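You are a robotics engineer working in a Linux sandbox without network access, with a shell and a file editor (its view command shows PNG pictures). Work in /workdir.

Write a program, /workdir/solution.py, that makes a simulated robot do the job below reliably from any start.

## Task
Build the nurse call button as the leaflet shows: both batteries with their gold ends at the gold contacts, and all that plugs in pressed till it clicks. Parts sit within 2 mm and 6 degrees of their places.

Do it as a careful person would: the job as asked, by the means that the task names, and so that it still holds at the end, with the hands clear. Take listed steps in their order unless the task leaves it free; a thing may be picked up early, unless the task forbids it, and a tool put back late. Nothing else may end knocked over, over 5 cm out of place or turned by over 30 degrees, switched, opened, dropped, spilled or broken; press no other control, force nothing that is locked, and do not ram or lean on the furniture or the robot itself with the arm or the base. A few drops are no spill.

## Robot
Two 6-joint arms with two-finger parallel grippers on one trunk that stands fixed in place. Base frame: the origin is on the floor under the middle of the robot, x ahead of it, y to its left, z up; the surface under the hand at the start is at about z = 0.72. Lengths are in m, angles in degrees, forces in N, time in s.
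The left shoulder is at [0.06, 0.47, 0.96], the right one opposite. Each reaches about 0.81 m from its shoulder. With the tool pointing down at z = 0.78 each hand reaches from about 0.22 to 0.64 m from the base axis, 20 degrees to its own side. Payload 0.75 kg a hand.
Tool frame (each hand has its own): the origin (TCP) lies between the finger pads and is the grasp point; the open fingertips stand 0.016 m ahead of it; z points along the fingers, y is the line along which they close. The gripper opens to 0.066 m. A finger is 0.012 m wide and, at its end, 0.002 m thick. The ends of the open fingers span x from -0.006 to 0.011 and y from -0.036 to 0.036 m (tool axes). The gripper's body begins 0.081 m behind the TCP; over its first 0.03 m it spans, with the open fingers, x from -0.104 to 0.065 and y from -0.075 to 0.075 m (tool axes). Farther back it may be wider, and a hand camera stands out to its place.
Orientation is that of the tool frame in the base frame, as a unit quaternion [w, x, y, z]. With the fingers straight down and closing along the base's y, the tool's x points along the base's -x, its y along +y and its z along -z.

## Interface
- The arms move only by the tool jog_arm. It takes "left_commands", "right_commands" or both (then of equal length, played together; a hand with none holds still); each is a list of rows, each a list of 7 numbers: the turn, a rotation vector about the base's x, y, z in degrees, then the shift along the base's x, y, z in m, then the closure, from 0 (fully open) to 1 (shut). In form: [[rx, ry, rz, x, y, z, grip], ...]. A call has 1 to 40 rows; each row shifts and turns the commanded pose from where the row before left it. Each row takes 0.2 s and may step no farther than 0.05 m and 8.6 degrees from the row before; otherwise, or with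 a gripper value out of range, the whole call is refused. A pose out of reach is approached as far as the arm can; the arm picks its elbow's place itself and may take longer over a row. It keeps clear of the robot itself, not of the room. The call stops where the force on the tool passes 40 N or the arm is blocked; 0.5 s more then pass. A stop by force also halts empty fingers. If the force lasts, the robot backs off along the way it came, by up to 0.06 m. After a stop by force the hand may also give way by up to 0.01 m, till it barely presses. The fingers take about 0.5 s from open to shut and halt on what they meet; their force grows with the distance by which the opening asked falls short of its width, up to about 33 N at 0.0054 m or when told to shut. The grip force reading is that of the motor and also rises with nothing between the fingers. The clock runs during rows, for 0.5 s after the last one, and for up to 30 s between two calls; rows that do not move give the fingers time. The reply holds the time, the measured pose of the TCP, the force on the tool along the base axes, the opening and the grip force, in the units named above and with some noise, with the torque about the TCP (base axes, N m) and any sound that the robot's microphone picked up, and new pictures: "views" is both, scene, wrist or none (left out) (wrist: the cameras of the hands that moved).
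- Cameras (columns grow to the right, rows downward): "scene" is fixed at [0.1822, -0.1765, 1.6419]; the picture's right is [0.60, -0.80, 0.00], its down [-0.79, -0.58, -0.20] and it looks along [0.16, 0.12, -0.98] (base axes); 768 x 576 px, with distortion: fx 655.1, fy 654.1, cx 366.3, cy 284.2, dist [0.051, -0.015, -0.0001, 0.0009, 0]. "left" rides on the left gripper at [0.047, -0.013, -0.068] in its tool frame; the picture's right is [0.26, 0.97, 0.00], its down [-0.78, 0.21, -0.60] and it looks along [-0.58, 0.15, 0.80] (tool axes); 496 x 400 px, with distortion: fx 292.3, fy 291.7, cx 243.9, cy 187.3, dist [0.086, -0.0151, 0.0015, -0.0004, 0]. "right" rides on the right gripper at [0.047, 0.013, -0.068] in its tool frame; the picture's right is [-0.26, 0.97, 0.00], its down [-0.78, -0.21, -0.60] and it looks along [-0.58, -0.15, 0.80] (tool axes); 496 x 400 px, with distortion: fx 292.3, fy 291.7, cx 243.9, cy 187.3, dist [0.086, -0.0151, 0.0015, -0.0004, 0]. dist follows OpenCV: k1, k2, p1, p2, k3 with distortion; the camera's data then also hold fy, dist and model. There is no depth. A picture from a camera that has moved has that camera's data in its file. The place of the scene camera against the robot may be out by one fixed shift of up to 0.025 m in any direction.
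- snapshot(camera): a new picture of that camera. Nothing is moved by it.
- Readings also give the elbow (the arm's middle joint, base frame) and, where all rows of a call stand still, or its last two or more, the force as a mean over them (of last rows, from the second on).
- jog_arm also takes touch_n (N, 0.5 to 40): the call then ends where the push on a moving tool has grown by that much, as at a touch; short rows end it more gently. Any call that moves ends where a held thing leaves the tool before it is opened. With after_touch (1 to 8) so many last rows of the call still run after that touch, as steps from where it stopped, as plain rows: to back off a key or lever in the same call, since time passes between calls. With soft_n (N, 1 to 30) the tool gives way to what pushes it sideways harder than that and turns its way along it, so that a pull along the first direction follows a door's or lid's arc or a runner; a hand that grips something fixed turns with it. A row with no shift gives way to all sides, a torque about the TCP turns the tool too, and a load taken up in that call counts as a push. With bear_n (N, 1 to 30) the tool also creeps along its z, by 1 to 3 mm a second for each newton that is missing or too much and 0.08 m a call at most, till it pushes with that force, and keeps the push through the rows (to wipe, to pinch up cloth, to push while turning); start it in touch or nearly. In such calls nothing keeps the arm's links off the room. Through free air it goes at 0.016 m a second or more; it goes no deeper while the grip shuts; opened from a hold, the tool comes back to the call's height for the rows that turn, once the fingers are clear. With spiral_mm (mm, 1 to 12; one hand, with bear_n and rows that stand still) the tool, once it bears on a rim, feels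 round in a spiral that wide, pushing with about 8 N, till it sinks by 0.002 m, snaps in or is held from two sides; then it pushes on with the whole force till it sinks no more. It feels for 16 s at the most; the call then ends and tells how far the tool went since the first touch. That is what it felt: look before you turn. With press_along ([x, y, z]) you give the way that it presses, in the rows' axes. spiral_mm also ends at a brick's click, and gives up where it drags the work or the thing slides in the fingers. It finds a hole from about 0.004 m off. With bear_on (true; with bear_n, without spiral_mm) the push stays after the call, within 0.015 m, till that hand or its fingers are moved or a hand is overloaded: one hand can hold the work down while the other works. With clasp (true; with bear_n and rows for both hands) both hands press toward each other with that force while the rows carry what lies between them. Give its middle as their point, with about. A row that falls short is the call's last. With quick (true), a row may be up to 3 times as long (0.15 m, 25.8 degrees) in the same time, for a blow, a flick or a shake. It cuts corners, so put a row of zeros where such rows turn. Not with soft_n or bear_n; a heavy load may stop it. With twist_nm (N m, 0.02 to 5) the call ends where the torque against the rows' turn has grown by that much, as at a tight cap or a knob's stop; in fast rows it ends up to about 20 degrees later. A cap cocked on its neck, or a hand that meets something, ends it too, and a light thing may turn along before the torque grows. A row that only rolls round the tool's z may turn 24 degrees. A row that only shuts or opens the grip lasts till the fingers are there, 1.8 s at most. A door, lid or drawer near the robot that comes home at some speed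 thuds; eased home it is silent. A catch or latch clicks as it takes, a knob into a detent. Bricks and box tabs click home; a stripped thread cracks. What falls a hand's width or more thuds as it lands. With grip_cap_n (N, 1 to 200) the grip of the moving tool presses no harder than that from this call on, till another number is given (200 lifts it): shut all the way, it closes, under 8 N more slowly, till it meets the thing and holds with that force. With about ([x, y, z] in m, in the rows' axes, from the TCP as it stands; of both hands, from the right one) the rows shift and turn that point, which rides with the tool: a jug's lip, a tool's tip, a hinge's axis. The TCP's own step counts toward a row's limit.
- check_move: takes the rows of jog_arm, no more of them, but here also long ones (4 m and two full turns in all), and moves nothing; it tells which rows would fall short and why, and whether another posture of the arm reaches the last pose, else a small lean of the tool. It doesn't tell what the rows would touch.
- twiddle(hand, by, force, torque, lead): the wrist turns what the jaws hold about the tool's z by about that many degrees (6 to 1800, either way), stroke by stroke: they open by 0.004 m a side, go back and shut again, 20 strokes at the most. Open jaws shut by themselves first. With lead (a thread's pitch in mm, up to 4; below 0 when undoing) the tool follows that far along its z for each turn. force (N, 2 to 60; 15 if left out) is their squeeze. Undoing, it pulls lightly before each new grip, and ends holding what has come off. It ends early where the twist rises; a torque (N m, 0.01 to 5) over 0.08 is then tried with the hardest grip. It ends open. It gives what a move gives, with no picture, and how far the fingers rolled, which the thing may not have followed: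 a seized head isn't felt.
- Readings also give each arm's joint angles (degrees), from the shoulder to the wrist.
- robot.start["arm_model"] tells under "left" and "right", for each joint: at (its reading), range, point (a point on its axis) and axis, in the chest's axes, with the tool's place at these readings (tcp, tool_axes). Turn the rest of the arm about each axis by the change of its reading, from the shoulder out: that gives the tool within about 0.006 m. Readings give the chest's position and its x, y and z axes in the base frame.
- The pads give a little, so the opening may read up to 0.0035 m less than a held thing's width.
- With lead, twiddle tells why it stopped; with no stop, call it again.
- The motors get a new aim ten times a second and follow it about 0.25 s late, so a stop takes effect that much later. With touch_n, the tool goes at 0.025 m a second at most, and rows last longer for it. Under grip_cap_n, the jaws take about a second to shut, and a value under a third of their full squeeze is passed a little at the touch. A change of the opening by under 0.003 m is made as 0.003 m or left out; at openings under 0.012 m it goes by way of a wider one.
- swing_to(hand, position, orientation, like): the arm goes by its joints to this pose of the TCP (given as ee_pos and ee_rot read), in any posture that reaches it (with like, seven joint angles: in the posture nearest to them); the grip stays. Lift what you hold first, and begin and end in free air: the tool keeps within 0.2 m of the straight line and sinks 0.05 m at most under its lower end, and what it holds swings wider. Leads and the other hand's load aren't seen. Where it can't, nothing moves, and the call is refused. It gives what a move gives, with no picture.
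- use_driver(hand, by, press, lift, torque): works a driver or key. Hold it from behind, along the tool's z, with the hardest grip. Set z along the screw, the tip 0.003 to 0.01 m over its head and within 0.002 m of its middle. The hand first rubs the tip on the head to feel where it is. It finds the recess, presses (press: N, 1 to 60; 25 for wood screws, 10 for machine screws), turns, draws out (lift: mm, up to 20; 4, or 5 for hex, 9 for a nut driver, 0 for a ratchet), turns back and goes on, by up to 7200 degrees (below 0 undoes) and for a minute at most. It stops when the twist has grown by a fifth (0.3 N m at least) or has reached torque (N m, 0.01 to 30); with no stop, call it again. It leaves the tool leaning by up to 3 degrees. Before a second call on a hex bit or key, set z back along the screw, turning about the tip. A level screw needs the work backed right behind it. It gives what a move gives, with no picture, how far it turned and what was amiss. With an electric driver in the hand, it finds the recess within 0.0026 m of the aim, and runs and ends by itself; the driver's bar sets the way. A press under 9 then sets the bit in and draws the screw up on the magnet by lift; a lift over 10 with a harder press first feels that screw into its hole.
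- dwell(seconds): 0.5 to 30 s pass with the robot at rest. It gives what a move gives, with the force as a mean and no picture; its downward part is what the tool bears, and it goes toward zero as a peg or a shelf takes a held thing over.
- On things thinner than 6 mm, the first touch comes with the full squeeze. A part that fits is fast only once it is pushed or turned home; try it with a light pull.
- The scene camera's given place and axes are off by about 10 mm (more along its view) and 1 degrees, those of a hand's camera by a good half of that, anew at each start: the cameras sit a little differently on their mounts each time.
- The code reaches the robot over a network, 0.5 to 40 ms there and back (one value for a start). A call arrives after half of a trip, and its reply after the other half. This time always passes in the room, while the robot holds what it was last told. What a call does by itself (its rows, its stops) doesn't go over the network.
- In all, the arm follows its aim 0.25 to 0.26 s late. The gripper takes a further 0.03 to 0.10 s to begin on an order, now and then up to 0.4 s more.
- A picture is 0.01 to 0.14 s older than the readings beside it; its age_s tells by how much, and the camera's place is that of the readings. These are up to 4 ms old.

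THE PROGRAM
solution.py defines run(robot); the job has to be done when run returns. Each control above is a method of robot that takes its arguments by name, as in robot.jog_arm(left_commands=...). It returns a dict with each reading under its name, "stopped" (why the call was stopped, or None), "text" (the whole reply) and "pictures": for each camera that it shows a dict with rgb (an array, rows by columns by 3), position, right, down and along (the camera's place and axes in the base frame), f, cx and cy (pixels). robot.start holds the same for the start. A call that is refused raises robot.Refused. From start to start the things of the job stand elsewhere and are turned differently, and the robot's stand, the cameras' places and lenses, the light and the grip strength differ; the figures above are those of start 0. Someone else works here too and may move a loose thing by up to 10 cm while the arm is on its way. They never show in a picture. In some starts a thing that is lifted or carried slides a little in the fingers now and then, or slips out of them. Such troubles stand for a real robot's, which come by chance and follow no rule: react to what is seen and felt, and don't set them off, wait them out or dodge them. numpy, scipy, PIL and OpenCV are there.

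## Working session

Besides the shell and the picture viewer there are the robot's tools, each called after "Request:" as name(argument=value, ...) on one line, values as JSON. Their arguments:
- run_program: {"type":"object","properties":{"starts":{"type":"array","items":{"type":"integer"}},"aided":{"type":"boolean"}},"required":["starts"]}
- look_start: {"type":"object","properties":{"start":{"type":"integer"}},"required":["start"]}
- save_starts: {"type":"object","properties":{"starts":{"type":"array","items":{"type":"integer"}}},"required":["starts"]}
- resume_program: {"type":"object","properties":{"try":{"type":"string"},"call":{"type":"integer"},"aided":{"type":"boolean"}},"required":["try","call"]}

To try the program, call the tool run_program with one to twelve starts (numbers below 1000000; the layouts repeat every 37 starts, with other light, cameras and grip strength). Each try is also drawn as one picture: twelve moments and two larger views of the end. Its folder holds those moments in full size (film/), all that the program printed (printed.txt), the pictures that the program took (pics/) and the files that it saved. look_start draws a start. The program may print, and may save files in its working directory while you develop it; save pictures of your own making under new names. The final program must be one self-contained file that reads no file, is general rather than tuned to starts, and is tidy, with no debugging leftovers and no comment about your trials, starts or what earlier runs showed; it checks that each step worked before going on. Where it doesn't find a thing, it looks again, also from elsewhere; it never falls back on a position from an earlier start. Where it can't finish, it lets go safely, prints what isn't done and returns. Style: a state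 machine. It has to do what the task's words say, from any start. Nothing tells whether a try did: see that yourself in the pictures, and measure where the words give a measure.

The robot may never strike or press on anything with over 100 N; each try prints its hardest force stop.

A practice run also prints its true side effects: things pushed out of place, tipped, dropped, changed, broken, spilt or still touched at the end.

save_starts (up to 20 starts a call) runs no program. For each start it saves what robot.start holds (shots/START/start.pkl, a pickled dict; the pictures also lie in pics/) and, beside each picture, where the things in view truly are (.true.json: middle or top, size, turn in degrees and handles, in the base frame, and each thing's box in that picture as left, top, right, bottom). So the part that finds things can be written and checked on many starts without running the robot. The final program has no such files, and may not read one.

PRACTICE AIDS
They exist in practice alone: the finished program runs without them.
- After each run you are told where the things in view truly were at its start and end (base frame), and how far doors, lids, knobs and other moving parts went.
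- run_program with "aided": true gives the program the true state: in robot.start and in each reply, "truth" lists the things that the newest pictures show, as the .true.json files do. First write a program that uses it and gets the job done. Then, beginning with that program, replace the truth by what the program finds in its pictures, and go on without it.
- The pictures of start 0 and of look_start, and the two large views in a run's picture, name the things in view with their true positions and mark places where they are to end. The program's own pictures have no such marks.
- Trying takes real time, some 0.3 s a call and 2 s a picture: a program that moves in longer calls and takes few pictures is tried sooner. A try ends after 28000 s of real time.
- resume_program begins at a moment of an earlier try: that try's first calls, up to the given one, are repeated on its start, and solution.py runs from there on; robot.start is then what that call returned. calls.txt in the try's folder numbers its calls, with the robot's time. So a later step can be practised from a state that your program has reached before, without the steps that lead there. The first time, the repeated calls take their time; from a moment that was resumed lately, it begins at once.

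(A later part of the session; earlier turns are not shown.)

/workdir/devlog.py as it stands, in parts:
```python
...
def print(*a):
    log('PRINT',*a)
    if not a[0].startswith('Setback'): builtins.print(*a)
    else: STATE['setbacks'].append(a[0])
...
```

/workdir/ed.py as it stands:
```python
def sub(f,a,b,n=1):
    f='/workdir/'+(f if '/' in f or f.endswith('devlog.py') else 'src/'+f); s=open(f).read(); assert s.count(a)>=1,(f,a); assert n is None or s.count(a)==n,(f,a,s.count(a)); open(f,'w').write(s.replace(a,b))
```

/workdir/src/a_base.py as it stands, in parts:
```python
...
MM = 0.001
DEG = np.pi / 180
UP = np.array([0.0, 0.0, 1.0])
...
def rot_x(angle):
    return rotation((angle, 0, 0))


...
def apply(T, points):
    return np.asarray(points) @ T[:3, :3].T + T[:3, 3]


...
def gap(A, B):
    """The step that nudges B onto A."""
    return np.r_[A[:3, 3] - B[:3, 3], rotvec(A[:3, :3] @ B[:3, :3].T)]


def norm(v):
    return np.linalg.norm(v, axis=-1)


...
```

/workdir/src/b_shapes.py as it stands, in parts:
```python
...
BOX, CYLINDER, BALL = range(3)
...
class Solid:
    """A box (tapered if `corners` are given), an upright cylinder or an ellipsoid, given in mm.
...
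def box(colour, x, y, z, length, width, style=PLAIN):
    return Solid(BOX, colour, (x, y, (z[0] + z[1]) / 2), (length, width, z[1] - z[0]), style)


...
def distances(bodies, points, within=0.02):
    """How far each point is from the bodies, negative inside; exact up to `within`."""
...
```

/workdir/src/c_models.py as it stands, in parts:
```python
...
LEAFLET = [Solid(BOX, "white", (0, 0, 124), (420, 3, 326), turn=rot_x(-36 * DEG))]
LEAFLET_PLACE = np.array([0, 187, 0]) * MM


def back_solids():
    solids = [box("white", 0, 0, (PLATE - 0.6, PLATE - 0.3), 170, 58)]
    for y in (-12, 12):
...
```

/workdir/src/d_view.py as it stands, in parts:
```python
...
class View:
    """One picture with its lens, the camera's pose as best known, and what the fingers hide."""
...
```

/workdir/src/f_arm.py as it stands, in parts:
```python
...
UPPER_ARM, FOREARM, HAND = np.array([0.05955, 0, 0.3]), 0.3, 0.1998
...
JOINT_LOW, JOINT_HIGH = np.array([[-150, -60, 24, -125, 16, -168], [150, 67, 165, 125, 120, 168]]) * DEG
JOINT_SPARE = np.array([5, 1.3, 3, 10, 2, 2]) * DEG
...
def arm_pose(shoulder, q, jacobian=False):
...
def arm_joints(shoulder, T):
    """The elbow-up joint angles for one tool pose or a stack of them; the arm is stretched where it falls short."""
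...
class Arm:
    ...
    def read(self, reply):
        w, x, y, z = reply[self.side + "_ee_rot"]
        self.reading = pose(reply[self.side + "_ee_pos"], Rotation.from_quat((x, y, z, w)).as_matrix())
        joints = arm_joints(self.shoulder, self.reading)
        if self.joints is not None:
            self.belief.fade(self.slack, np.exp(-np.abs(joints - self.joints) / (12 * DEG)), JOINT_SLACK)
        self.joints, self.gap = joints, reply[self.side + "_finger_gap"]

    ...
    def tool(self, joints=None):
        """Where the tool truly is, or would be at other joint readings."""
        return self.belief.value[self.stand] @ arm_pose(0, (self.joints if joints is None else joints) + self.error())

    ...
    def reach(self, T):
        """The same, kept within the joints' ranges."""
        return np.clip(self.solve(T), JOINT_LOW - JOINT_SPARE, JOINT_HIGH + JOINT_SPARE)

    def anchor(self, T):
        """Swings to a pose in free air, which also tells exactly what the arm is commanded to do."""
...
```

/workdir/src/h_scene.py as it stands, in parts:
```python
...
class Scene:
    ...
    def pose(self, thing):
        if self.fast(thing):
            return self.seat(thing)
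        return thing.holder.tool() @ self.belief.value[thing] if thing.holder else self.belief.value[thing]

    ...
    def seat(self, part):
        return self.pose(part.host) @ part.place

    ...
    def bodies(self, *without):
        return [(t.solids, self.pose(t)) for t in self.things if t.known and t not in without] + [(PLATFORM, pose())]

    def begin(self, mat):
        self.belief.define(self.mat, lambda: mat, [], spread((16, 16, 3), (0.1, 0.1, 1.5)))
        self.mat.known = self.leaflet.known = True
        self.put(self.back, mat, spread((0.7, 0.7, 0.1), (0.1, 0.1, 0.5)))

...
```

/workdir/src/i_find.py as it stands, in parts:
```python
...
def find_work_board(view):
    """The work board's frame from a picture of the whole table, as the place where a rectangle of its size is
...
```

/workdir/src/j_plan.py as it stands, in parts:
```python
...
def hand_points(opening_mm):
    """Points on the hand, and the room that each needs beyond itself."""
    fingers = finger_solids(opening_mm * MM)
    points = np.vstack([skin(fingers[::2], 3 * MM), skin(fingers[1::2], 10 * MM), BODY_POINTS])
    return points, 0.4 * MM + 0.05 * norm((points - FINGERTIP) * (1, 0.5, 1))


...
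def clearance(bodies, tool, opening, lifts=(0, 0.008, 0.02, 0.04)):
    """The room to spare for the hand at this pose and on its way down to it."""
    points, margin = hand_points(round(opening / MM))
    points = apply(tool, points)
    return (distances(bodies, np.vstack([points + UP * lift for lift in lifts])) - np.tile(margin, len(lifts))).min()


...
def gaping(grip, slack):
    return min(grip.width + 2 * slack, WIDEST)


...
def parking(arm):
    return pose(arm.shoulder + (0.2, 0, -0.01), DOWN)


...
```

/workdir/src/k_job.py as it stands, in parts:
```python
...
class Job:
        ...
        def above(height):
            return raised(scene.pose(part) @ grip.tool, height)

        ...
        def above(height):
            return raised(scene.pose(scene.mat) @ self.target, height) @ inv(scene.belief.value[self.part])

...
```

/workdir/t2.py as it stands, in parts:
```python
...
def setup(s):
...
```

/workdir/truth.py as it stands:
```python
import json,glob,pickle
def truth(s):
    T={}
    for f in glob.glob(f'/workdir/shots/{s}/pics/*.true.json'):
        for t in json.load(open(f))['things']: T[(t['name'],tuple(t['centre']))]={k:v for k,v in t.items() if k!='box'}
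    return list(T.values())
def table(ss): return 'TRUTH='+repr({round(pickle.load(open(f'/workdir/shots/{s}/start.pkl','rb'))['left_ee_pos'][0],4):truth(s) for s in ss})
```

```bash
cd /workdir && cat src/j_plan.py
```

```text
# ---------------------------------------------------------------- choosing poses and ways

BODY_POINTS = skin(HAND_BODY, 14 * MM)
BOUND_POINTS, BOUND_CORNERS = skin(HAND_BOUNDS, 20 * MM), skin(HAND_BOUNDS, 1)
LOOK_TURNS = np.array([pose(turn=rot_z(yaw * DEG) @ rot_y(pitch * DEG) @ rot_x(roll * DEG) @ DOWN)
                       for yaw in range(0, 360, 15) for pitch in range(-50, 51, 10) for roll in range(-24, 25, 12)])
HEADROOM = 0.038


@functools.lru_cache(maxsize=64)
def hand_points(opening_mm):
    """Points on the hand, and the room that each needs beyond itself."""
    fingers = finger_solids(opening_mm * MM)
    points = np.vstack([skin(fingers[::2], 3 * MM), skin(fingers[1::2], 10 * MM), BODY_POINTS])
    return points, 0.4 * MM + 0.05 * norm((points - FINGERTIP) * (1, 0.5, 1))


def on_platform(points, berth):
    return ((points[..., 0] < PLATFORM_FRONT + berth) & (points[..., 2] < PLATFORM_TOP + berth)).any(-1)


def barred(arm, q):
    """Whether these joint readings would bring the hand too near the robot's own platform."""
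    return on_platform(apply(arm_pose(arm.shoulder, q + sag(q)), BOUND_POINTS), arm.berth)


def lean(tools):
    return np.pi - tilt(tools)


def strain(arm, tools):
    """What it costs the arm to hold these tool poses; infinite where it can't."""
    q = arm.solve(tools)
    room = np.minimum(q - JOINT_LOW, JOINT_HIGH - q) / DEG
    cost = (np.clip(1 - room / (10, 6, 10, 50, 15, 15), 0, 1) ** 2 * (1, 4, 2, 2, 1, 1)).sum(-1)
    slant = np.arccos(np.clip(-tools[..., 2, :3] @ arm.belief.value[arm.mount][:3, 2], -1, 1))
    cost += (lean(tools) / (35 * DEG)) ** 2 + (np.maximum(slant - 40 * DEG, 0) / (15 * DEG)) ** 2
    corners = BOUND_CORNERS @ tools[..., :3, :3].swapaxes(-1, -2) + tools[..., None, :3, 3]
    fine = (room > 0).all(-1) & (lean(tools) < 60 * DEG) & ~on_platform(corners, -15 * MM)
    return np.where(fine, cost + 0.3 * (q[..., 5] / np.pi) ** 2, np.inf)


def clearance(bodies, tool, opening, lifts=(0, 0.008, 0.02, 0.04)):
    """The room to spare for the hand at this pose and on its way down to it."""
    points, margin = hand_points(round(opening / MM))
    points = apply(tool, points)
    return (distances(bodies, np.vstack([points + UP * lift for lift in lifts])) - np.tile(margin, len(lifts))).min()


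def cheapest(costs, extra, most, limit=np.inf):
    """The index with the least cost plus `extra(index)`, which is dear to reckon, and that sum."""
    best, least = None, limit
    for index in np.argsort(costs)[:most]:
        if costs[index] >= least:
            break
        total = costs[index] + extra(index)
        if total < least:
            best, least = index, total
    return best, least if best is not None else np.inf


def best_pose(arm, tools, opening, bodies, costs=0, most=24):
    """Which of these tool poses suits the arm best and leaves the hand room, and its cost."""
    def crowding(index):
        room = -1 if barred(arm, arm.solve(tools[index])) else clearance(bodies, tools[index], opening)
        return np.inf if room < 0 else 3 * max(1 - room / (3 * MM), 0) ** 2

    return cheapest(strain(arm, tools) + costs, crowding, most)


def gaping(grip, slack):
    return min(grip.width + 2 * slack, WIDEST)


def aslant(part, tools):
    """What it costs to push a part home with these tool poses."""
    return (lean(tools) / (17 * DEG)) ** 2 * part.clicks


class Carry:
    """The cheapest plan to take a part to one of the `targets` with one hand and one grip. `fees` gives what each
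    target costs with the tool at a given pose; `luck` shuffles the choice after a setback."""

    def __init__(self, scene, part, targets, fees, luck, limit=np.inf):
        bodies, sources = scene.bodies(part), scene.pose(part) @ part.alike
        options, bounds, chosen = [], [], {}
        for arm in scene.rig.arms:
            for grip in part.grips:
                spins = luck(len(sources))
                picking = strain(arm, sources @ grip.tool) + spins
                if picking.min() < np.inf:
                    fee = fees(targets @ grip.tool) + grip.cost + luck(None)
                    options.append((arm, grip, spins, fee))
                    bounds.append(picking.min() + (strain(arm, targets @ grip.tool) + fee).min())

        def hindrance(index):
            arm, grip, spins, fee = options[index]
            source, cost = best_pose(arm, sources @ grip.tool, gaping(grip, 3.5 * MM), bodies, spins)
            if source is None:
                return np.inf
            chosen[index] = arm, grip, part.alike[source]
            return cost + best_pose(arm, targets @ grip.tool, gaping(grip, 2 * MM), bodies, fee)[1] - bounds[index]

        index, self.cost = cheapest(np.array(bounds), hindrance, 400, limit)
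        self.arm, self.grip, self.spin = chosen.get(index, (None,) * 3)


def free_spots(scene, part):
    """Places on the work board, well apart, where the part can be set down clear of everything else."""
    ground = Ground(scene, part)
    free = (np.abs(ground.height) < MM) & (FIELD_GRID[..., 1] < 0.06)
    room = cv2.distanceTransform(free.astype(np.uint8), cv2.DIST_L2, 5) * CELL - 0.8 * part.radius
    grid = apply(ground.frame, FIELD_GRID)
    score = np.where(room > 8 * MM, np.minimum(room, 0.03) - 0.05 * norm(grid - scene.seat(part)[:3, 3]), -np.inf)
    spots = []
    while score.max() > -np.inf and len(spots) < 14:
        spots.append(grid.reshape(-1, 3)[score.argmax()])
        score[norm(grid - spots[-1]) < 0.055] = -np.inf
    return spots


def rests(scene, part):
    """Poses in which the part may be set down for a new grip, and what it would cost to go on from each."""
    bodies, seats, onward = scene.bodies(part), scene.seat(part) @ part.alike, []
    for arm in scene.rig.arms:
        for grip in (grip for grip in part.grips if lean(grip.tool) < 46 * DEG and grip.cost < 4.5):
            tools = seats @ grip.tool
            onward.append((best_pose(arm, tools, gaping(grip, 2 * MM), bodies, aslant(part, tools) + grip.cost, 4)[1], arm, grip))
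    onward = sorted(onward, key=lambda option: option[0])[:40]
    ways = [(np.eye(3), 0)]
    if part.topples and tilt(scene.pose(part)) > 20 * DEG:
        ways += [(rot(sign * angle * DEG), fee) for rot in (rot_x, rot_y) for sign in (-1, 1)
                 for angle, fee in ((14, 1.2), (90, 9))]
    targets, fees = [], []
    for spot in free_spots(scene, part):
        upright = pose(spot) @ turns(24)
        later = np.min([cost + strain(arm, upright[:, None] @ part.alike @ grip.tool).min(1) for cost, arm, grip in onward], 0)
        for turn, fee in ways:
            points = (part.points - part.centre) @ turn.T
            targets.append(upright @ pose(-turn @ part.centre - UP * points[:, 2].min(), turn))
            fees.append(np.minimum(later, 25) + fee)
    return np.vstack(targets), np.concatenate(fees)


def vantage(scene, arms, spot, distance, direction=UP):
    """An arm and a pose for its tool from which its camera sees the spot, from about that distance and direction."""
    bodies, floor, options, costs = scene.bodies(), scene.pose(scene.mat)[2, 3], [], []
    for arm in arms:
        mount = scene.belief.value[arm.mount]
        for aim, stretch in itertools.product((-0.25, 0), (1, 1.2, 1.5)):
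            ray = mount[:3, :3] @ unit(np.array([0, aim, 1]))
            tools = LOOK_TURNS.copy()
            tools[:, :3, 3] = spot - tools[:, :3, :3] @ (mount[:3, 3] + ray * distance * stretch)
            askew = norm(tools[:, :3, :3] @ ray + unit(direction)) / 0.3
            cost = 0.4 * strain(arm, tools) + askew ** 2 + 4 * (stretch - 1) + 0.5 * norm(arm.solve(tools) - arm.joints)
            costs.append(np.where(tools[:, 2, 3] > floor + HEADROOM + 0.016, cost, np.inf))
            options += [(arm, tool) for tool in tools]

    def hindrance(index):
        arm, tool = options[index]
        eye, points = apply(tool, scene.belief.value[arm.mount][:3, 3]), apply(tool, hand_points(round(WIDEST / MM))[0])
        if barred(arm, arm.solve(tool)) or points[:, 2].min() < floor + HEADROOM or distances(bodies, points).min() < 0.016:
            return np.inf
        return 6 * (cast(bodies, eye, unit(spot - eye)[None])[0][0] < norm(spot - eye) - 0.025)

    index, _ = cheapest(np.concatenate(costs), hindrance, 1500)
    if index is None:
        raise Trouble("no hand can look there")
    return options[index]


def parking(arm):
    return pose(arm.shoulder + (0.2, 0, -0.01), DOWN)


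def route(scene, arm, goal):
    """Joint readings that take the tool to `goal`: up, across at a height that clears everything, and down."""
    here, floor = arm.tool(), scene.pose(scene.mat)[2, 3]
    points = hand_points(round(arm.opening / MM))[0][::2]
    if arm.held:
        points = np.vstack([points, apply(scene.belief.value[arm.held], arm.held.points)])
    bodies = scene.bodies(arm.held)
    lows = [apply(T, points)[:, 2].min() for T in (here, goal)]
    for height in max(floor + HEADROOM + 4 * MM, min(lows)) + np.array([0, 0.015, 0.03, 0.05, 0.08, 0.12, 0.16, 0.2]):
        ends = [raised(T, max(height - low, 0)) for T, low in zip((here, goal), lows)]
        a, b = (arm.reach(T) for T in ends)
        across = np.linspace(a, b, int(max(np.abs(b - a) / (np.array([3.5, 3.5, 3.5, 6, 6, 7]) * DEG))) + 2)
        swept = np.vstack([apply(arm.tool(q), points) for q in across])
        room = min(0.012, *(distances(bodies, apply(T, points)).min() - MM for T in ends))
        if (swept[:, 2].min() > floor + HEADROOM - 2 * MM and distances(bodies, swept).min() > max(room, 4 * MM)
                and not any(barred(arm, q) for q in across[1:-1])):
            down = [arm.reach(nudge(ends[1], gap(goal, ends[1]) * k / 4)) for k in range(5) if lows[1] < height]
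            return arm.line(ends[0], 0.015) + list(across) + down
    raise Trouble(f"there is no free way for the {arm.side} arm")


def go(scene, arm, goal):
    if not arm.anchored:
        clear = max(scene.pose(scene.mat)[2, 3] + 0.09 - arm.tool()[2, 3], 0)
        arm.rise(clear)
        arm.anchor(raised(arm.tool(), 0.01))
    arm.follow(route(scene, arm, goal))


def park(scene, arm):
    if norm(gap(parking(arm), arm.tool())[:3]) > 0.04:
        go(scene, arm, parking(arm))


def travel(scene, arm, goal):
    """Takes one arm's tool to `goal`, with the other arm out of the way."""
    for other in scene.rig.arms:
        if other is not arm:
            park(scene, other)
    go(scene, arm, goal)
```

```bash
cd /workdir && cat src/k_job.py devlog.py probe1.py
```

```text
# ---------------------------------------------------------------- the job

MOST_SETBACKS = 14
GRIP_FORCES, FINGERTIP_FORCES = (4, 8, 12, 16, 19, 22, 25, 27), (5, 10, 15, 20, 24, 28, 31, 34)
PRESS_OPENING = 8 * MM


class Job:
    """The state machine. Each state is a method that returns the next one; any Trouble leads to `recover`."""

    def __init__(self, robot):
        self.rig = Rig(robot)
        self.scene, self.random = Scene(self.rig), np.random.default_rng(0)
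        self.arm, self.part, self.grip, self.target, self.direct = self.rig.arms[0], None, None, None, True
        self.setbacks = self.relays = self.misses = self.presses = 0
        self.surveyed = False

    def run(self):
        state = self.get_ready
        while state:
            try:
                state = state()
            except Trouble as trouble:
                print(f"Setback: {trouble}.")
                self.setbacks += 1
                if isinstance(trouble, Slip) and self.arm.held:
                    self.lose()
                state = self.recover if self.setbacks <= MOST_SETBACKS else self.finish

    # ---- states

    def get_ready(self):
        for arm in self.rig.arms:
            self.scene.view(arm, self.rig.robot.start["pictures"][arm.side])
            arm.anchor(parking(arm))
        return self.find_board

    def find_board(self):
        camera = ("scene", "left", "right")[self.setbacks % 3]
        mat = find_work_board(View(self.rig.call("snapshot", camera=camera)["pictures"][camera]))
        if mat is None:
            raise Trouble(f"the {camera} camera does not show the work board")
        self.scene.begin(mat)
        return self.survey

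    def survey(self):
        """Each hand looks over its half of the work board, which also shows how its joint readings err."""
        scene, votes = self.scene, 0
        for arm, side in zip(self.rig.arms, (-1, 1)):
            tied = 0
            for x, y, distance in ((0.2, -0.05, 0.29), (0.1, -0.11, 0.24), (0.02, 0, 0.19)):
                view = self.observe(apply(scene.pose(scene.mat), (side * x, y, 0)), distance, arms=[arm], tries=30)
                if any(view.tied):
                    tied, votes = tied + 1, votes + leaflet_votes(scene, view)
                    place_leaflet(scene, votes)
                    review(scene, view)
            if not tied:
                raise Trouble(f"the {arm.side} hand does not find the work board")
        self.surveyed = True
        return self.next_part

    def next_part(self):
        part = next((part for part in self.scene.parts if not part.seated), None)
        if part is not self.part:
            self.part, self.setbacks, self.relays, self.presses = part, 0, 0, 0
        return self.finish if part is None else self.examine if part.known else self.search

    def search(self):
        """Looks over the field for the part, first round the place where it last was."""
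        scene, part = self.scene, self.part
        grid = apply(scene.pose(scene.mat), FIELD_GRID[5::10, 5::10])
        unseen = np.ones(grid.shape[:2])
        if part in scene.belief.value:
            unseen += 8 * np.exp(-(norm(grid - scene.centre(part)) / 0.1) ** 2)
        for _ in range(7):
            best = cv2.GaussianBlur(unseen, (0, 0), 3, borderType=cv2.BORDER_CONSTANT).argmax()
            view = self.observe(grid.reshape(-1, 3)[best], 0.21, self.askew(0.25))
            review(scene, view)
            if part.known:
                return self.examine
            unseen[view.sees(grid.reshape(-1, 3), scene.bodies(), 25).reshape(unseen.shape)] *= 0.05
        part.ruled_out.clear()
        self.setbacks += 2
        raise Trouble(f"the {part.name} is nowhere to be seen")

    def examine(self):
        """Looks at the part from nearby, and from two more sides where its attitude is not plain."""
        scene, part = self.scene, self.part
        spot, distance = scene.centre(part), 0.125 + part.radius
        views = [self.observe(spot, distance, self.askew(0.12 * min(self.setbacks, 3)))]
        if not locate(scene, part, views, spot):
            part.known = False
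            part.ruled_out.append(spot)
            review(scene, views[0])
            raise Trouble(f"the {part.name} is not where it was")
        review(scene, views[0], part)
        T = scene.pose(part)
        if part.shiny or not part.sure or tilt(T) > 20 * DEG:
            axis = unit(T[:3, 2 if tilt(T) > 20 * DEG and tilt(T) < 160 * DEG else 0] * (1, 1, 0))
            views += [self.observe(scene.centre(part), distance, UP + side * 0.85 * axis) for side in (-1, 1)]
            if not locate(scene, part, views, scene.centre(part)):
                raise Trouble(f"it is not clear how the {part.name} lies")
        scene.track(views[-1], part)
        return self.decide

    def decide(self):
        """Is the part home, in its place but not yet pushed home, or still to be fetched?"""
        part = self.part
        aside, height, angle = self.offset()
        if part.clicked and aside < 6 * MM and height < 5 * MM:
            part.seated = height < 2.5 * MM or self.presses > 0
        elif not part.clicks:
            part.seated = aside < 1.6 * MM and height < 2 * MM and angle < 4 * DEG
        elif aside < 3 * MM and height < 5 * MM and angle < 15 * DEG:
            part.seated = self.presses >= 4
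        else:
            return self.plan
        return self.next_part if part.seated else self.press if part.clicks else self.plan

    def plan(self):
        """Chooses hand and grip: straight to the part's place, or by way of a rest where it can be taken anew."""
        scene, part = self.scene, self.part
        luck = functools.partial(self.random.exponential, 0.4 * min(self.setbacks, 5))
        doubt, detour = 0 if part.flat else 2.5, 2 + 4 * self.relays
        carry = Carry(scene, part, scene.seat(part) @ part.alike, lambda tools: aslant(part, tools) + doubt, luck)
        self.direct = True
        if carry.cost > detour + 3:
            targets, fees = rests(scene, part)
            relay = Carry(scene, part, targets, lambda tools: fees + detour, luck, carry.cost)
            if relay.arm:
                carry, self.direct = relay, False
        if not carry.arm:
            raise Trouble(f"no hand can take the {part.name} as it lies")
        self.arm, self.grip, self.misses = carry.arm, carry.grip, 0
        scene.belief.value[part] = scene.pose(part) @ carry.spin
        return self.pick

    def pick(self):
        scene, part, arm, grip = self.scene, self.part, self.arm, self.grip

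        def above(height):
            return raised(scene.pose(part) @ grip.tool, height)

        top = apply(scene.pose(part), part.points)[:, 2].max() - apply(above(0), FINGERTIP)[2]
        arm.opening = WIDEST
        travel(scene, arm, above(top + 0.035))
        self.watch()
        openings = [gaping(grip, slack * MM) for slack in (7, 5, 3.5)]
        arm.opening = next((o for o in openings if clearance(scene.bodies(part), above(0), o) > MM), openings[-1])
        arm.move(above(top + 0.007))
        self.watch()
        arm.settle(above(top + 0.003), 0.9 * MM)
        arm.move(above(0), 0.004)
        if norm(arm.settle(above(0), 0.6 * MM, 5)) > 3 * MM:
            raise Trouble(f"the fingers do not get round the {part.name}")
        arm.grip(max(grip.width - 7 * MM, 0))
        scene.take(arm, part, grip)
        if not self.holding():
            self.release()
            raise Trouble(f"the fingers did not close on the {part.name} as they should")
        arm.rise(0.03)
        return self.deliver

    def deliver(self):
        """Chooses where the part goes, as it now sits in the hand."""
        scene, part, arm = self.scene, self.part, self.arm
        self.watch()
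        hold, opening, bodies = inv(scene.belief.value[part]), gaping(self.grip, 0.5 * MM), scene.bodies(part)
        if self.direct and self.misses < 3:
            tools = scene.seat(part) @ part.alike @ hold
            index, _ = best_pose(arm, tools, opening, bodies, aslant(part, tools))
            if index is not None:
                self.target = part.alike[index]
                return self.insert
        targets, fees = rests(scene, part)
        index, _ = best_pose(arm, targets @ hold, gaping(self.grip, 2 * MM), bodies, fees, 400)
        if index is None:
            raise Trouble(f"there is no place to set the {part.name} down")
        self.target = inv(scene.pose(scene.mat)) @ targets[index]
        return self.set_down

    def set_down(self):
        scene, arm = self.scene, self.arm

        def above(height):
            return raised(scene.pose(scene.mat) @ self.target, height) @ inv(scene.belief.value[self.part])

        travel(scene, arm, above(0.015))
        self.watch()
        arm.settle(above(0.004), MM, 3)
        arm.press(above(0), (2,), lambda: False)
        self.release()
        self.relays += 1
        self.setbacks += 1
        return self.examine

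    def insert(self):
        scene, part, arm = self.scene, self.part, self.arm
        shift = pose(self.askew(0.5 * MM * (self.misses > 0)) - UP)

        def above(height):
            return shift @ raised(scene.seat(part) @ self.target, height) @ inv(scene.belief.value[part])

        if not self.misses:
            travel(scene, arm, above(part.entry + 0.028))
            self.watch()
        arm.move(above(part.entry + 0.005), 0.006)
        self.watch()
        if norm(arm.settle(above(part.entry + 1.2 * MM), 0.35 * MM)[:2]) > 2.5 * MM:
            raise Trouble(f"the {part.name} cannot be lined up with its place")
        self.push(above(min(part.entry - 2.5 * MM, 3.5 * MM) * part.clicks), GRIP_FORCES if part.clicks else (3, 6))
        if not part.clicked:
            self.watch()
            if self.offset()[1] > (4.5 if part.clicks else 3) * MM:
                self.misses += 1
                raise Trouble(f"the {part.name} did not go in")
        self.release()
        return self.check

    def press(self):
        """Pushes the part home with the fingertips."""
        scene, part = self.scene, self.part
        x = (0, 0.55, -0.45)[self.presses % 3] * part.radius * (not part.topples)
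        top = part.points[norm(part.points[:, :2]) > 0.49 * PRESS_OPENING, 2].max()
        touches = np.array([grip.tool for grip in grips(0, (x / MM, 0, top / MM), range(0, 360, 15), lean=54)])
        tools, bodies = scene.seat(part) @ touches, scene.bodies(part)
        (index, _), arm = min(((best_pose(arm, tools, PRESS_OPENING, bodies, aslant(part, tools), 200), arm)
                               for arm in self.rig.arms), key=lambda option: option[0][1])
        self.presses += 1
        if index is None:
            raise Trouble(f"no hand can press the {part.name}")
        height = max(self.offset()[1], 0)
        self.arm, arm.opening = arm, PRESS_OPENING
        travel(scene, arm, raised(tools[index], height + 0.015))
        scene.look(arm)
        arm.settle(raised(scene.seat(part) @ touches[index], height + 0.005), 0.6 * MM)
        self.push(scene.seat(part) @ touches[index], FINGERTIP_FORCES)
        arm.rise(0.03)
        return self.check

    def check(self):
        """Looks whether the part that the hand has just left sits in its place."""
        scene, part, arm = self.scene, self.part, self.arm
        arm.grip(WIDEST, 0.03)
        height = 0 if part.clicked or not part.clicks else np.clip(self.offset()[1], 0, part.entry)
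        scene.put(part, raised(scene.seat(part), height), spread((0.6, 0.6, 2), 1.5), part.host)
        part.flat = part.sure = False
        return self.decide if scene.track(scene.look(arm), part, 10).good else self.examine

    def recover(self):
        """Gets the hand clear of the work and takes the job up again."""
        if not self.surveyed:
            return self.get_ready
        arm = self.arm
        low = self.scene.pose(self.scene.mat)[2, 3] + 0.06 - apply(arm.tool(), FINGERTIP)[2]
        if low > 0:
            arm.rise(min(low, 0.015) if arm.held else low)
        return self.deliver if arm.held else self.next_part

    def finish(self):
        for step in (self.put_away, *[functools.partial(park, self.scene, arm) for arm in self.rig.arms]):
            for _ in range(3 * self.surveyed):
                try:
                    step()
                    break
                except Trouble as trouble:
                    print(f"Setback: {trouble}.")
        left = [part.name for part in self.scene.parts if not part.seated]
        silent = [part.name for part in self.scene.parts if part.seated and part.clicks and not part.clicked]
        print(f"Not done: {', '.join(left)} not fitted." if left else "The call button is built.")
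        if silent:
            print(f"Not sure: no click was heard from {', '.join(silent)}.")

    # ---- steps that the states share

    def observe(self, spot, distance, direction=UP, arms=None, tries=4):
        self.arm, tool = vantage(self.scene, arms or self.rig.arms, spot, distance, direction)
        self.arm.opening = WIDEST
        travel(self.scene, self.arm, tool)
        return self.scene.survey(self.arm, tries)

    def askew(self, amount):
        return UP + self.random.normal(0, amount, 3) * (1, 1, 0)

    def watch(self):
        """Looks where the part is now, before the fingers or between them."""
        scene, part = self.scene, self.part
        if part.holder and not self.holding(4 * MM):
            raise Slip(f"the {part.name} is no longer in the hand")
        view = scene.look(self.arm)
        for amount in (0.7, 4):
            if part.holder:
                scene.slide(part, amount)
            else:
                scene.belief.loosen(part, spread((amount, amount, amount / 3), (0, 0, amount)))
            if scene.track(view, part, 10).good:
                return
        if not part.holder:
            raise Trouble(f"the {part.name} is not where it was")

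    def holding(self, tolerance=2.2 * MM):
        return abs(self.arm.gap + 1.1 * MM - self.grip.width) < tolerance

    def offset(self):
        """How far the part is beside and above its place, and how far it is turned from it."""
        part, T = self.part, self.scene.pose(self.part)
        seats = self.scene.seat(part) @ part.alike
        seat = seats[np.argmax((seats[:, :3, :3] * T[:3, :3]).sum((1, 2)))]
        shift, turn = apply(T, part.centre) - apply(seat, part.centre), gap(T, seat)[3:]
        return norm(shift[:2]), shift[2], norm(turn * (1, 1, len(part.alike) < 24) * (len(part.alike) != 36, 1, 1))

    def push(self, T, forces):
        clicks = self.rig.clicks
        try:
            self.arm.press(T, forces, lambda: self.rig.clicks > clicks)
        finally:
            self.part.clicked |= self.rig.clicks > clicks
            self.scene.jostle()

    def release(self):
        self.scene.let_go(self.part)
        self.arm.grip(gaping(self.grip, 2.5 * MM))
        self.arm.rise(0.032)

    def lose(self):
        """Takes a part that has left the fingers to lie below them."""
        scene, part = self.scene, self.part
        centre, turn = scene.centre(part), scene.pose(part)[:3, :3]
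        centre[2] = min(centre[2], Ground(scene, part).rest(part, centre, turn)[0])
        scene.put(part, pose(centre - turn @ part.centre, turn), spread(5, 5))

    def put_away(self):
        if self.arm.held:
            self.direct = False
            self.deliver()()


def run(robot):
    Job(robot).run()


# ======== development only
import pickle,time,traceback,copy
np.set_printoptions(precision=1,suppress=True,linewidth=200)
LOG=open('log.txt','w'); SHOTS=[]; IDS=[]; STATE={'calls':0,'clock':0,'truth':{},'t0':time.time(),'setbacks':[]}
NAMES={'circuit board':'circuit board','round buzzer':'buzzer','signal lamp':'lamp','radio module':'radio','push switch':'switch','battery cell':'battery','call unit cover':'cover','lamp lens':'lens','round call key':'key','call unit back':'back','call button leaflet':'leaflet'}
def log(*a): builtins.print("%4.0f"%STATE["clock"],*a,file=LOG,flush=True)
import builtins
def print(*a):
    log('PRINT',*a)
    if not a[0].startswith('Setback'): builtins.print(*a)
    else: STATE['setbacks'].append(a[0])
def g6(A,B):
    g=gap(A,B); return f'{g[:3]/MM} {g[3:]/DEG}'
_call=Rig.call
def call(self,control,**k):
    r=_call(self,control,**k); STATE['calls']+=1; STATE['clock']=r.get('clock',STATE['clock']); STATE['reply']=r
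    if r.get('stopped') or r.get('heard') or 'out of reach' in r.get('text',''): log('   #%d'%STATE['calls'],r.get('stopped'),r.get('heard'),[l[:200] for l in r['text'].split('\n') if 'out of reach' in l])
    T=r.get('truth') or []
    for n in {t['name'] for t in T}: STATE['truth'][NAMES.get(n,n)]=[{k:v for k,v in t.items() if k!='box'} for t in T if t['name']==n]
    return r
Rig.call=call
def vs_truth(sc,part,T=None):
    tr=STATE['truth']; T=sc.pose(part) if T is None else T; c=apply(inv(sc.pose(sc.back)),apply(T,part.centre)); M=inv(sc.pose(sc.back))@T
    s='U%s tilt %.0f yaw %.0f'%(c/MM,tilt(M)/DEG,np.arctan2(M[1,0],M[0,0])/DEG)
    if part.name in tr and 'back' in tr:
        b=tr['back'][0]; U=pose((*b['centre'][:2],.729),rot_z(b['yaw']*DEG)); t=min(tr[part.name],key=lambda t:norm(apply(inv(U),t['centre'])-c))
        s+=' | err %s tilt %s yaw %.0f'%((c-apply(inv(U),t['centre']))/MM,t['tilt'],(t['yaw']-b['yaw']+180)%360-180)
    return s
def snap(sc): return dict(poses={i:sc.pose(t) for i,t in enumerate(sc.things) if t.known},seated=[i for i,t in enumerate(sc.things) if t.seated])
_view=Scene.view
def view(self,arm,picture=None):
    v=_view(self,arm,picture); v.n=len(SHOTS); SHOTS.append(dict(call=STATE['calls'] if picture is None else 0,side=arm.side,gap=arm.gap,joints=arm.joints,camera=v.camera,tool=arm.tool(),fits=[],purple=arm.purple,truth=dict(STATE['truth']),**snap(self))); return v
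Scene.view=view
_cal=Scene.calibrate
def cal(self,view):
    g=_cal(self,view); log('   fingers',view.arm.side,g); return g
Scene.calibrate=cal
_track=Scene.track
def track(self,view,thing,*a,**k):
    T=self.pose(thing); f=_track(self,view,thing,*a,**k); s=SHOTS[view.n]
    s.update(camera=view.camera,tool=view.arm.tool(),**snap(self)); s['fits'].append((self.things.index(thing),f.good,f.support))
    if f.expected: log('   v%d %s'%(view.n,thing.name),'ok' if f.good else 'BAD','%d/%d s%.1f'%(f.found,f.expected,f.surprise),g6(f.frame,T))
    return f
Scene.track=track
_identify=identify
def identify(scene,part,views,spot):
    t=time.process_time(); g=_identify(scene,part,views,spot)
    IDS.append(dict(part=scene.things.index(part),views=[(v.n,v.local) for v in views],spot=spot,truth=dict(STATE['truth']),merit=g and g.merit,pose=g and g.pose,**snap(scene)))
    log('    id%d'%(len(IDS)-1),part.name,[v.n for v in views],'none' if g is None else 'merit %.2f odd %.2f sure %d %s'%(g.merit,g.oddness,g.sure,vs_truth(scene,part,g.pose)),'%.1fs'%(time.process_time()-t)); return g
_settle=Arm.settle
def settle(self,T,*a,**k):
    e0=apply(T,FINGERTIP)-apply(self.tool(),FINGERTIP); c=STATE['calls']; m=_settle(self,T,*a,**k); log('   settle',e0/MM,'->',m/MM,gap(T,self.tool())[3:]/DEG,STATE['calls']-c); return m
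Arm.settle=settle
_press=Arm.press
def press(self,T,forces,done):
    it=iter(forces); f0=np.array(STATE['reply'].get(self.side+'_force',np.zeros(3)))
    def d():
        log('     push',next(it,None),g6(self.tool()@pose(FINGERTIP),T@pose(FINGERTIP)),'F',np.array(STATE['reply'][self.side+'_force']),'gap %.1f'%(self.gap/MM)); return done()
    _press(self,T,forces,d); d()
Arm.press=press
_carry=Carry.__init__
def carry(self,scene,part,targets,*a):
    t=time.process_time(); _carry(self,scene,part,targets,*a); g=self.grip
    log('   carry',len(targets),'cost %.1f'%self.cost,self.arm and (self.arm.side,'w%.0f'%(g.width/MM),'z in part',g.tool[:3,2],'lean at pick %.0f'%(lean(scene.pose(part)@self.spin@g.tool)/DEG)),'%.1fs'%(time.process_time()-t))
Carry.__init__=carry
def wrap(name):
    f=getattr(Job,name)
    def g(self):
        p=self.part; log('==' if name in('next_part','finish') else '-',name,p and p.name,self.arm.side,'#%d'%STATE['calls'],'cpu %.0f'%time.process_time(),vs_truth(self.scene,p) if p and p.known and name in('decide','deliver') else '',np.array(self.offset())/(MM,MM,DEG) if name=='decide' else '',g6(self.scene.belief.value[p]@self.grip.tool@pose(FINGERTIP),pose(FINGERTIP)) if p and p.holder else ''); return f(self)
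    setattr(Job,name,g)
for n in 'get_ready find_board survey next_part search examine decide plan pick deliver set_down insert press check recover finish'.split(): wrap(n)
def dump():
    pickle.dump((SHOTS,IDS),open('shots.pkl','wb')); m='calls %d pics %d real %.0f cpu %.0f setbacks %d'%(STATE['calls'],len(SHOTS),time.time()-STATE['t0'],time.process_time(),len(STATE['setbacks'])); log(m); builtins.print(m)
def run(robot):
    try: Job(robot).run()
    except Exception: log(traceback.format_exc()); builtins.print('CRASH',traceback.format_exc()[-300:])
    dump()
def run(robot):
    try:
        job=Job(robot); s=job.get_ready
        for _ in range(3): s=s()
        sc=job.scene; log('leaflet',sc.leaflet.place[:3,3]/MM,STATE['truth'].get('leaflet'),STATE['truth'].get('back'))
        for p in sc.parts: log('SURVEY',p.name,vs_truth(sc,p) if p.known else 'UNKNOWN')
        for p in sc.parts:
            job.part=p
            for k in range(3):
                try:
                    if not p.known: job.search()
                    job.examine(); break
                except Trouble as e: log('TROUBLE',e)
            log('EXAM',p.name,vs_truth(sc,p) if p.known else 'UNKNOWN')
    except Exception: log(traceback.format_exc()); builtins.print('CRASH',traceback.format_exc()[-300:])
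    dump()
```

View /workdir/start0/pics/000_scene.png

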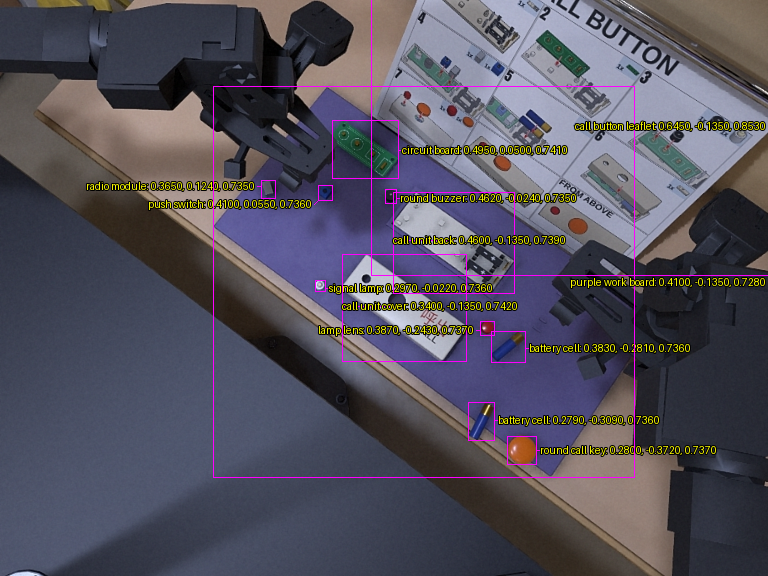

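```bash
cd /workdir && cat dev.py ed.py t2.py && ls runs && cat cal4.py | head -30
```

```text
import glob,json,pickle,sys,time,os
for f in sorted(glob.glob('/workdir/src/[a-y]_*.py')): exec(compile(open(f).read(),f,'exec'))
from mont import mont
import kin
np.set_printoptions(precision=2,suppress=True,linewidth=170)
def draw(view,targets,others,s=1,box_=None,allpts=False):
    im=view.rgb[...,::-1]; im=(255*(im/max(np.percentile(im,99.7),1)).clip(0,1)**.7).astype(np.uint8)
    x0,y0,x1,y1=box_ or (0,0,view.width,view.height)
    im=cv2.resize(im[y0:y1,x0:x1],None,fx=s,fy=s,interpolation=cv2.INTER_CUBIC)
    def put(p,c):
        for q in p:
            q=(q-(x0,y0)+.5)*s-.5; cv2.circle(im,(int(q[0]*16),int(q[1]*16)),12 if s>1.5 else 8,c,-1,cv2.LINE_AA,4)
    if allpts:
        for solids,T in targets:
            for so in solids:
                p,_=outline(so,apply(inv(T),view.camera[:3,3]),allpts*MM); put(view.project(apply(T@so.frame,p*so.half)),(0,255,255))
        return im
    e=Edges(view,targets,others,3)
    if len(e.points):
        p=e.pixels; o,g=e.search(view,2); ok=(abs(o)<1.2)&(g>.15)
        put(p[ok],(0,255,0)); put(p[~ok],(0,0,255))
    return im

info=lambda a,b: np.linalg.inv(spread(a,b))
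def around(view,T,w):
    u,v=np.clip(view.project(T[:3,3]).astype(int),w,(view.width-w,view.height-w)); return (u-w,v-w,u+w,v+w)
np.set_printoptions(threshold=200)
def picture(f):
    p=json.load(open(f+'.json')); p['rgb']=cv2.imread(f+'.png')[...,::-1]; return p
def shots(run):
    S=pickle.load(open(f'/workdir/runs/{run}/shots.pkl','rb')); F=sorted([f[:-4] for f in glob.glob(f'/workdir/runs/{run}/pics/*.png') if '/000_' not in f],key=lambda f:int(f.split('/')[-1].split('_')[0])); k=0
    for s in S:
        if s['call']==0: s['file']=f"/workdir/runs/{run}/pics/000_{s['side']}"
        else: s['file']=F[k]; k+=1
    return S
def shot(s):
    v=View(picture(s['file'])); v.camera=s['camera']; v.fingers=(finger_solids(s['gap']),s['tool']); v.hide([v.fingers]); return v
def gam(v,box_=None,s=1): return draw(v,[],[],s,box_,allpts=1)
def rectify(v,U,x0,x1,y0,y1,s,z=0):
    X,Y=np.meshgrid(np.arange(x0,x1,1/s),np.arange(y1,y0,-1/s)); P=apply(U,np.stack([X,Y,0*X+z],-1)*MM); px=v.project(P)
    im=v.sample(px)*(v.shows(px,0)&((P-v.camera[:3,3])@v.camera[:3,2]>0))[...,None]; im=(255*(im[...,::-1]/np.percentile(v.rgb,99.5)).clip(0,1)**.7).astype(np.uint8).copy()
    st=50 if s<3 else 10
    for x in range(int(np.ceil(x0/st))*st,x1,st): cv2.line(im,(int((x-x0)*s),0),(int((x-x0)*s),6),(0,255,255)); cv2.putText(im,str(x),(int((x-x0)*s)-12,17),0,.35,(0,255,255))
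    for y in range(int(np.ceil(y0/st))*st,y1,st): cv2.line(im,(0,int((y1-y)*s)),(6,int((y1-y)*s)),(0,255,255)); cv2.putText(im,str(y),(8,int((y1-y)*s)+4),0,.35,(0,255,255))
    return im
def sub(f,a,b,n=1):
    f='/workdir/'+(f if '/' in f or f.endswith('devlog.py') else 'src/'+f); s=open(f).read(); assert s.count(a)>=1,(f,a); assert n is None or s.count(a)==n,(f,a,s.count(a)); open(f,'w').write(s.replace(a,b))
exec(open('dev.py').read())
from truth import truth
NAMES={'circuit board':'circuit board','round buzzer':'buzzer','signal lamp':'lamp','radio module':'radio','push switch':'switch','battery cell':'battery','call unit cover':'cover','lamp lens':'lens','round call key':'key'}
class R: pass
def setup(s):
    r=R(); r.start=pickle.load(open(f'shots/{s}/start.pkl','rb')); job=Job(r); sc=job.scene; T=truth(s); b=[t for t in T if 'back' in t['name']][0]
    U=pose((*b['centre'][:2],.729),rot_z(b['yaw']*DEG)); sc.begin(U)
    for t in T:
        if 'leaflet' in t['name']: sc.leaflet.place=pose(apply(inv(U),t['centre'])*(1,1,0))
        if t['name'] in NAMES:
            p=[p for p in sc.parts if p.name==NAMES[t['name']] and not p.known][0]; tl=t['tilt'] if p.name!='battery' else 0
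            sc.put(p,pose(t['centre'],rot_z(t['yaw']*DEG)@rot_y(tl*DEG))@pose(-p.centre),spread(1,1)); p.flat=tl%90<3
    return job
if __name__=='__main__':
  for s in map(int,sys.argv[1:]):
    job=setup(s); sc=job.scene; out=[]; t0=time.time(); luck=functools.partial(job.random.exponential,0)
    for p in sc.parts:
        if p.known:
            c=Carry(sc,p,sc.seat(p)@p.alike,lambda tools:aslant(p,tools)+2.5*(not p.flat),luck); o=p.name[:4]+('*' if tilt(sc.pose(p))>.1 else '')+(' --' if not c.arm else ' %s%d %.0f'%(c.arm.side[0],lean(c.grip.tool)/DEG,c.cost))
            if c.cost>5:
                tg,fees=rests(sc,p); r=Carry(sc,p,tg,lambda t:fees+2,luck,c.cost)
                if r.arm: o+=' R%s %.0f'%(r.arm.side[0],r.cost)
            out.append(o)
        sc.put(p,sc.seat(p),spread(1,1)); p.seated=True
    print(s,' | '.join(out),'%.0fs'%(time.time()-t0),flush=True)
003_start0
004_start0
005_start0
005_start13
005_start24
005_start33
006_start27
006_start32
006_start7
007_start0
007_start11
007_start29
007_start7
008_start13
008_start31
008_start8
009_start13
009_start31
010_start13
011_start13
012_start7
013_start1
013_start11
013_start15
013_start25
013_start26
013_start29
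013_start32
013_start33
from dev import *
import copy
from truth import truth
def placed(solids,T):
    out=[]
    for s in solids: c=copy.copy(s); c.frame=T@s.frame; out.append(c)
    return out
def shots2(run):
    S,I=pickle.load(open(f'/workdir/runs/{run}/shots.pkl','rb'))
    F=sorted([f[:-4] for f in glob.glob(f'/workdir/runs/{run}/pics/*.png') if '/000_' not in f and 'scene' not in f],key=lambda f:int(f.split('/')[-1].split('_')[0])); k=0
    for s in S:
        if s['call']==0: s['file']=f"/workdir/runs/{run}/pics/000_{s['side']}"
        else: s['file']=F[k]; k+=1
    return S,I
if __name__=='__main__':
  D={}
  for run in sys.argv[1:]:
    S,I=shots2(run); T={t['name']:t for t in truth(int(run.split('start')[1]))}; b=T['call unit back']; U=pose((*b['centre'][:2],.729),rot_z(b['yaw']*DEG))
    loc=lambda t,z: inv(U)@pose((*t['centre'][:2],z),rot_z(t['yaw']*DEG))
    solids=MAT+BACK+placed(BOARD,loc(T['circuit board'],.737))+placed(COVER,loc(T['call unit cover'],.729)); L=[]
    for n,s in enumerate(S):
        if 0 not in s['poses']: continue
        v=View(picture(s['file'])); v.camera=s['camera']; fing=[(finger_solids(s['gap']),s['tool'])]; v.hide(fing); best=None; rng=np.random.default_rng(0); F0=s['poses'][0]
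        for k in range(8):
            f=fit(v,solids,fing,F0,info(30,5),(14,8,5,3,2,2),start=nudge(F0,rng.normal(0,1,6)*(.004,.004,.004,.01,.01,.01)*(k>0)))
            if best is None or f.found*f.support>best.found*best.support: best=f
            if best.support>.85: break
        L.append(dict(n=n,side=s['side'],joints=s['joints'],camera=v.camera,read=v.read,frame=best.frame,info=best.information,support=best.support,found=best.found,U=U,tool=s['tool']))
    print(run,' '.join('%d/%.0f'%(l['found'],100*l['support']) for l in L),flush=True); D[run]=L
  old=pickle.load(open('cal4.pkl','rb')) if os.path.exists('cal4.pkl') else {}; pickle.dump({**old,**D},open('cal4.pkl','wb'))
```

```bash
cd /workdir && cat > e1.py <<'EOF'
from ed import sub
sub('c_models.py','''LEAFLET_PLACE = np.array([0, 187, 0]) * MM
''','''LEAFLET_PLACE = np.array([0, 187, 0]) * MM
# The room that the hands keep out of: the leaflet with a margin, its stand, and the wall behind.
KEEP_OUT = [Solid(BOX, "white", (0, 0, 124) + rot_x(-36 * DEG) @ (0, 88, 0), (480, 200, 350), turn=rot_x(-36 * DEG)),
            box("white", 0, 280, (-10, 800), 3000, 400)]
''')
sub('h_scene.py','''    def begin(self, mat):''','''    def obstacles(self, *without):
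        return self.bodies(self.leaflet, *without) + [(KEEP_OUT, self.pose(self.leaflet))]

    def begin(self, mat):''')
sub('j_plan.py','bodies, sources = scene.bodies(part)','bodies, sources = scene.obstacles(part)')
sub('j_plan.py','bodies, seats, onward = scene.bodies(part)','bodies, seats, onward = scene.obstacles(part)')
sub('j_plan.py','bodies, floor, options, costs = scene.bodies()','bodies, floor, options, costs = scene.obstacles()')
sub('j_plan.py','bodies = scene.bodies(arm.held)','bodies = scene.obstacles(arm.held)')
sub('j_plan.py','''        a, b = (arm.reach(T) for T in ends)
        across = np.linspace(a, b, int(max(np.abs(b - a) / (np.array([3.5, 3.5, 3.5, 6, 6, 7]) * DEG))) + 2)
''','''        across = between(*[arm.reach(T) for T in ends])
''')
sub('j_plan.py','''def route(scene, arm, goal):''','''def between(a, b):
    """Joint readings from a to b that keep the wrist on a straight line and turn the hand evenly."""
    ends = [pose(apply(arm_pose(0, q), -HAND * UP) + HAND * UP) for q in (a, b)]
    count = int(max(norm(gap(*ends)) / 0.025, *np.abs(b - a) / (np.array([3.5, 3.5, 3.5, 6, 6, 7]) * DEG))) + 2
    path, straight = np.linspace(a, b, count), arm_joints(0, np.linspace(*ends, count))
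    path[:, 4] = np.clip(path[:, 4] + (path - straight)[:, 1:3].sum(1), JOINT_LOW[4] - JOINT_SPARE[4], JOINT_HIGH[4] + JOINT_SPARE[4])
    path[:, :3] = straight[:, :3]
    return path


def route(scene, arm, goal):''')
sub('k_job.py','clearance(scene.bodies(part), above(0), o)','clearance(scene.obstacles(part), above(0), o)')
sub('k_job.py','gaping(self.grip, 0.5 * MM), scene.bodies(part)','gaping(self.grip, 0.5 * MM), scene.obstacles(part)')
sub('k_job.py','tools, bodies = scene.seat(part) @ touches, scene.bodies(part)','tools, bodies = scene.seat(part) @ touches, scene.obstacles(part)')
sub('k_job.py','''            arm.anchor(parking(arm))
        return self.find_board

    def find_board(self):
        camera = ("scene", "left", "right")[self.setbacks % 3]
''','''        return self.find_board

    def find_board(self):
        """Looks from above; failing that, again with the arms drawn back, and then with the hands' cameras."""
        camera = ("scene", "scene", "left", "right")[self.setbacks % 4]
        for arm in self.rig.arms if self.setbacks else ():
            arm.anchor(parking(arm))
''')
sub('k_job.py','''        return self.get_ready
        arm = self.arm''','''        return self.find_board
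        arm = self.arm''')
EOF
python e1.py && cat > t4.py <<'EOF'
exec(open('t2.py').read().split("if __name__")[0])
for s in range(37):
    job=setup(s); sc=job.scene; U=sc.pose(sc.mat); f=find_work_board(View(job.rig.robot.start['pictures']['scene']))
    o=[]
    for arm in job.rig.arms:
        pts=hand_points(66)[0]; o+=[distances(sc.obstacles(),apply(T,pts),0.2).min()/MM for T in (parking(arm),arm.tool())]
    print(s,None if f is None else (gap(f,U)/(MM,MM,MM,DEG,DEG,DEG))[[0,1,2,5]].round(0),np.round(o),U[:2,3],(sc.leaflet.place[:2,3]/MM).round())
EOF
python t4.py
```

```text
0 [-5. 10.  8. -0.] [114. 200. 113. 200.] [ 0.46 -0.14] [  0. 185.]
1 [32. 10.  9. -1.] [113. 162. 113. 200.] [ 0.51 -0.14] [  0. 187.]
2 [ 10. -22.  -3.  -0.] [114. 200. 113. 200.] [ 0.51 -0.04] [ 31. 187.]
3 [27.  6.  1.  1.] [114. 200. 113. 200.] [ 0.51 -0.04] [  0. 185.]
4 [  8. -16.  11.  -0.] [114. 200. 114. 191.] [0.46 0.01] [  0. 185.]
5 [-15.   1.  14.   0.] [ 70. 186. 114. 196.] [0.49 0.09] [-11. 187.]
6 [ 2. -1. 17.  0.] [114. 200. 113. 196.] [0.51 0.01] [  0. 185.]
7 [-6. -4.  6.  0.] [114. 195. 114. 200.] [0.56 0.01] [  0. 185.]
8 [ 3.  7. 33.  0.] [114. 200. 114. 193.] [0.51 0.01] [ 20. 191.]
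9 [ 19.  18. -11.   1.] [114. 200. 113. 200.] [ 0.51 -0.09] [  0. 185.]
10 [11.  6. 13.  0.] [114. 193. 113. 200.] [ 0.46 -0.09] [ 27. 192.]
11 [ 5. 21. 14.  1.] [114. 188.  97. 200.] [ 0.51 -0.04] [  0. 185.]
12 [ 5. -9. 11. -0.] [114. 200. 113. 192.] [ 0.46 -0.04] [  0. 185.]
13 [-12.   9.  10.   0.] [114. 192. 113. 200.] [0.41 0.01] [  0. 185.]
14 [-3. -7. 18. -1.] [113. 200. 113. 200.] [ 0.51 -0.14] [  0. 185.]
15 [-9. 14. -1.  1.] [114. 200. 114. 200.] [0.51 0.07] [  0. 185.]
16 [ 3. -4. -3.  0.] [113. 200. 113. 198.] [ 0.46 -0.09] [  0. 185.]
17 [ -7. -17.   6.  -0.] [114. 200. 113. 200.] [ 0.46 -0.09] [  9. 189.]
18 [-3. -4. 17. -0.] [114. 200. 113. 195.] [0.46 0.01] [  0. 185.]
19 [ 13. -16.  -0.  -1.] [114. 200. 113. 200.] [0.51 0.01] [  9. 186.]
20 [21.  1.  9. -0.] [114. 194. 114. 200.] [ 0.46 -0.14] [ -6. 192.]
21 [-14. -15.   7.   0.] [114. 200. 113. 200.] [0.51 0.01] [  2. 188.]
22 [ -0. -16.  13.   1.] [114. 200. 113. 200.] [0.51 0.01] [-11. 185.]
23 [ 26. -15.   8.   0.] [114. 200. 113. 200.] [0.46 0.01] [ -1. 187.]
24 [ 5. 11.  5. -0.] [114. 200. 114. 200.] [ 0.41 -0.09] [  0. 185.]
25 [ 9.  6. 18.  0.] [ 20. 200.  93. 196.] [0.49 0.02] [  6. 187.]
26 [  7. -33. -21.   0.] [114. 200. 113. 190.] [0.51 0.01] [-15. 188.]
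27 [12. 10.  9. -0.] [113. 200. 113. 200.] [0.56 0.07] [  0. 187.]
28 [-4. 21.  5.  1.] [114. 200. 113. 200.] [ 0.51 -0.04] [-11. 189.]
29 [-4.  6. 23.  0.] [114. 200. 114. 200.] [0.51 0.01] [  0. 185.]
30 [ 4. 18.  6. -0.] [114. 200. 114. 200.] [ 0.51 -0.09] [ 18. 189.]
31 [-8. -6.  8.  1.] [114. 192. 114. 197.] [ 0.36 -0.04] [  0. 185.]
32 [  3. -12.  14.  -0.] [114. 200. 113. 200.] [ 0.56 -0.04] [  0. 187.]
33 [20.  6. 16. -0.] [114. 200. 113. 200.] [ 0.46 -0.14] [  0. 185.]
34 [ 1. -9. 31. -0.] [114. 200. 113. 200.] [ 0.56 -0.09] [  0. 187.]
35 [-1.  4. -1. -0.] [114. 200. 114. 187.] [0.51 0.01] [  0. 185.]
36 [-4. -4. -3.  1.] [114. 200. 113. 200.] [0.46 0.01] [  0. 185.]
```

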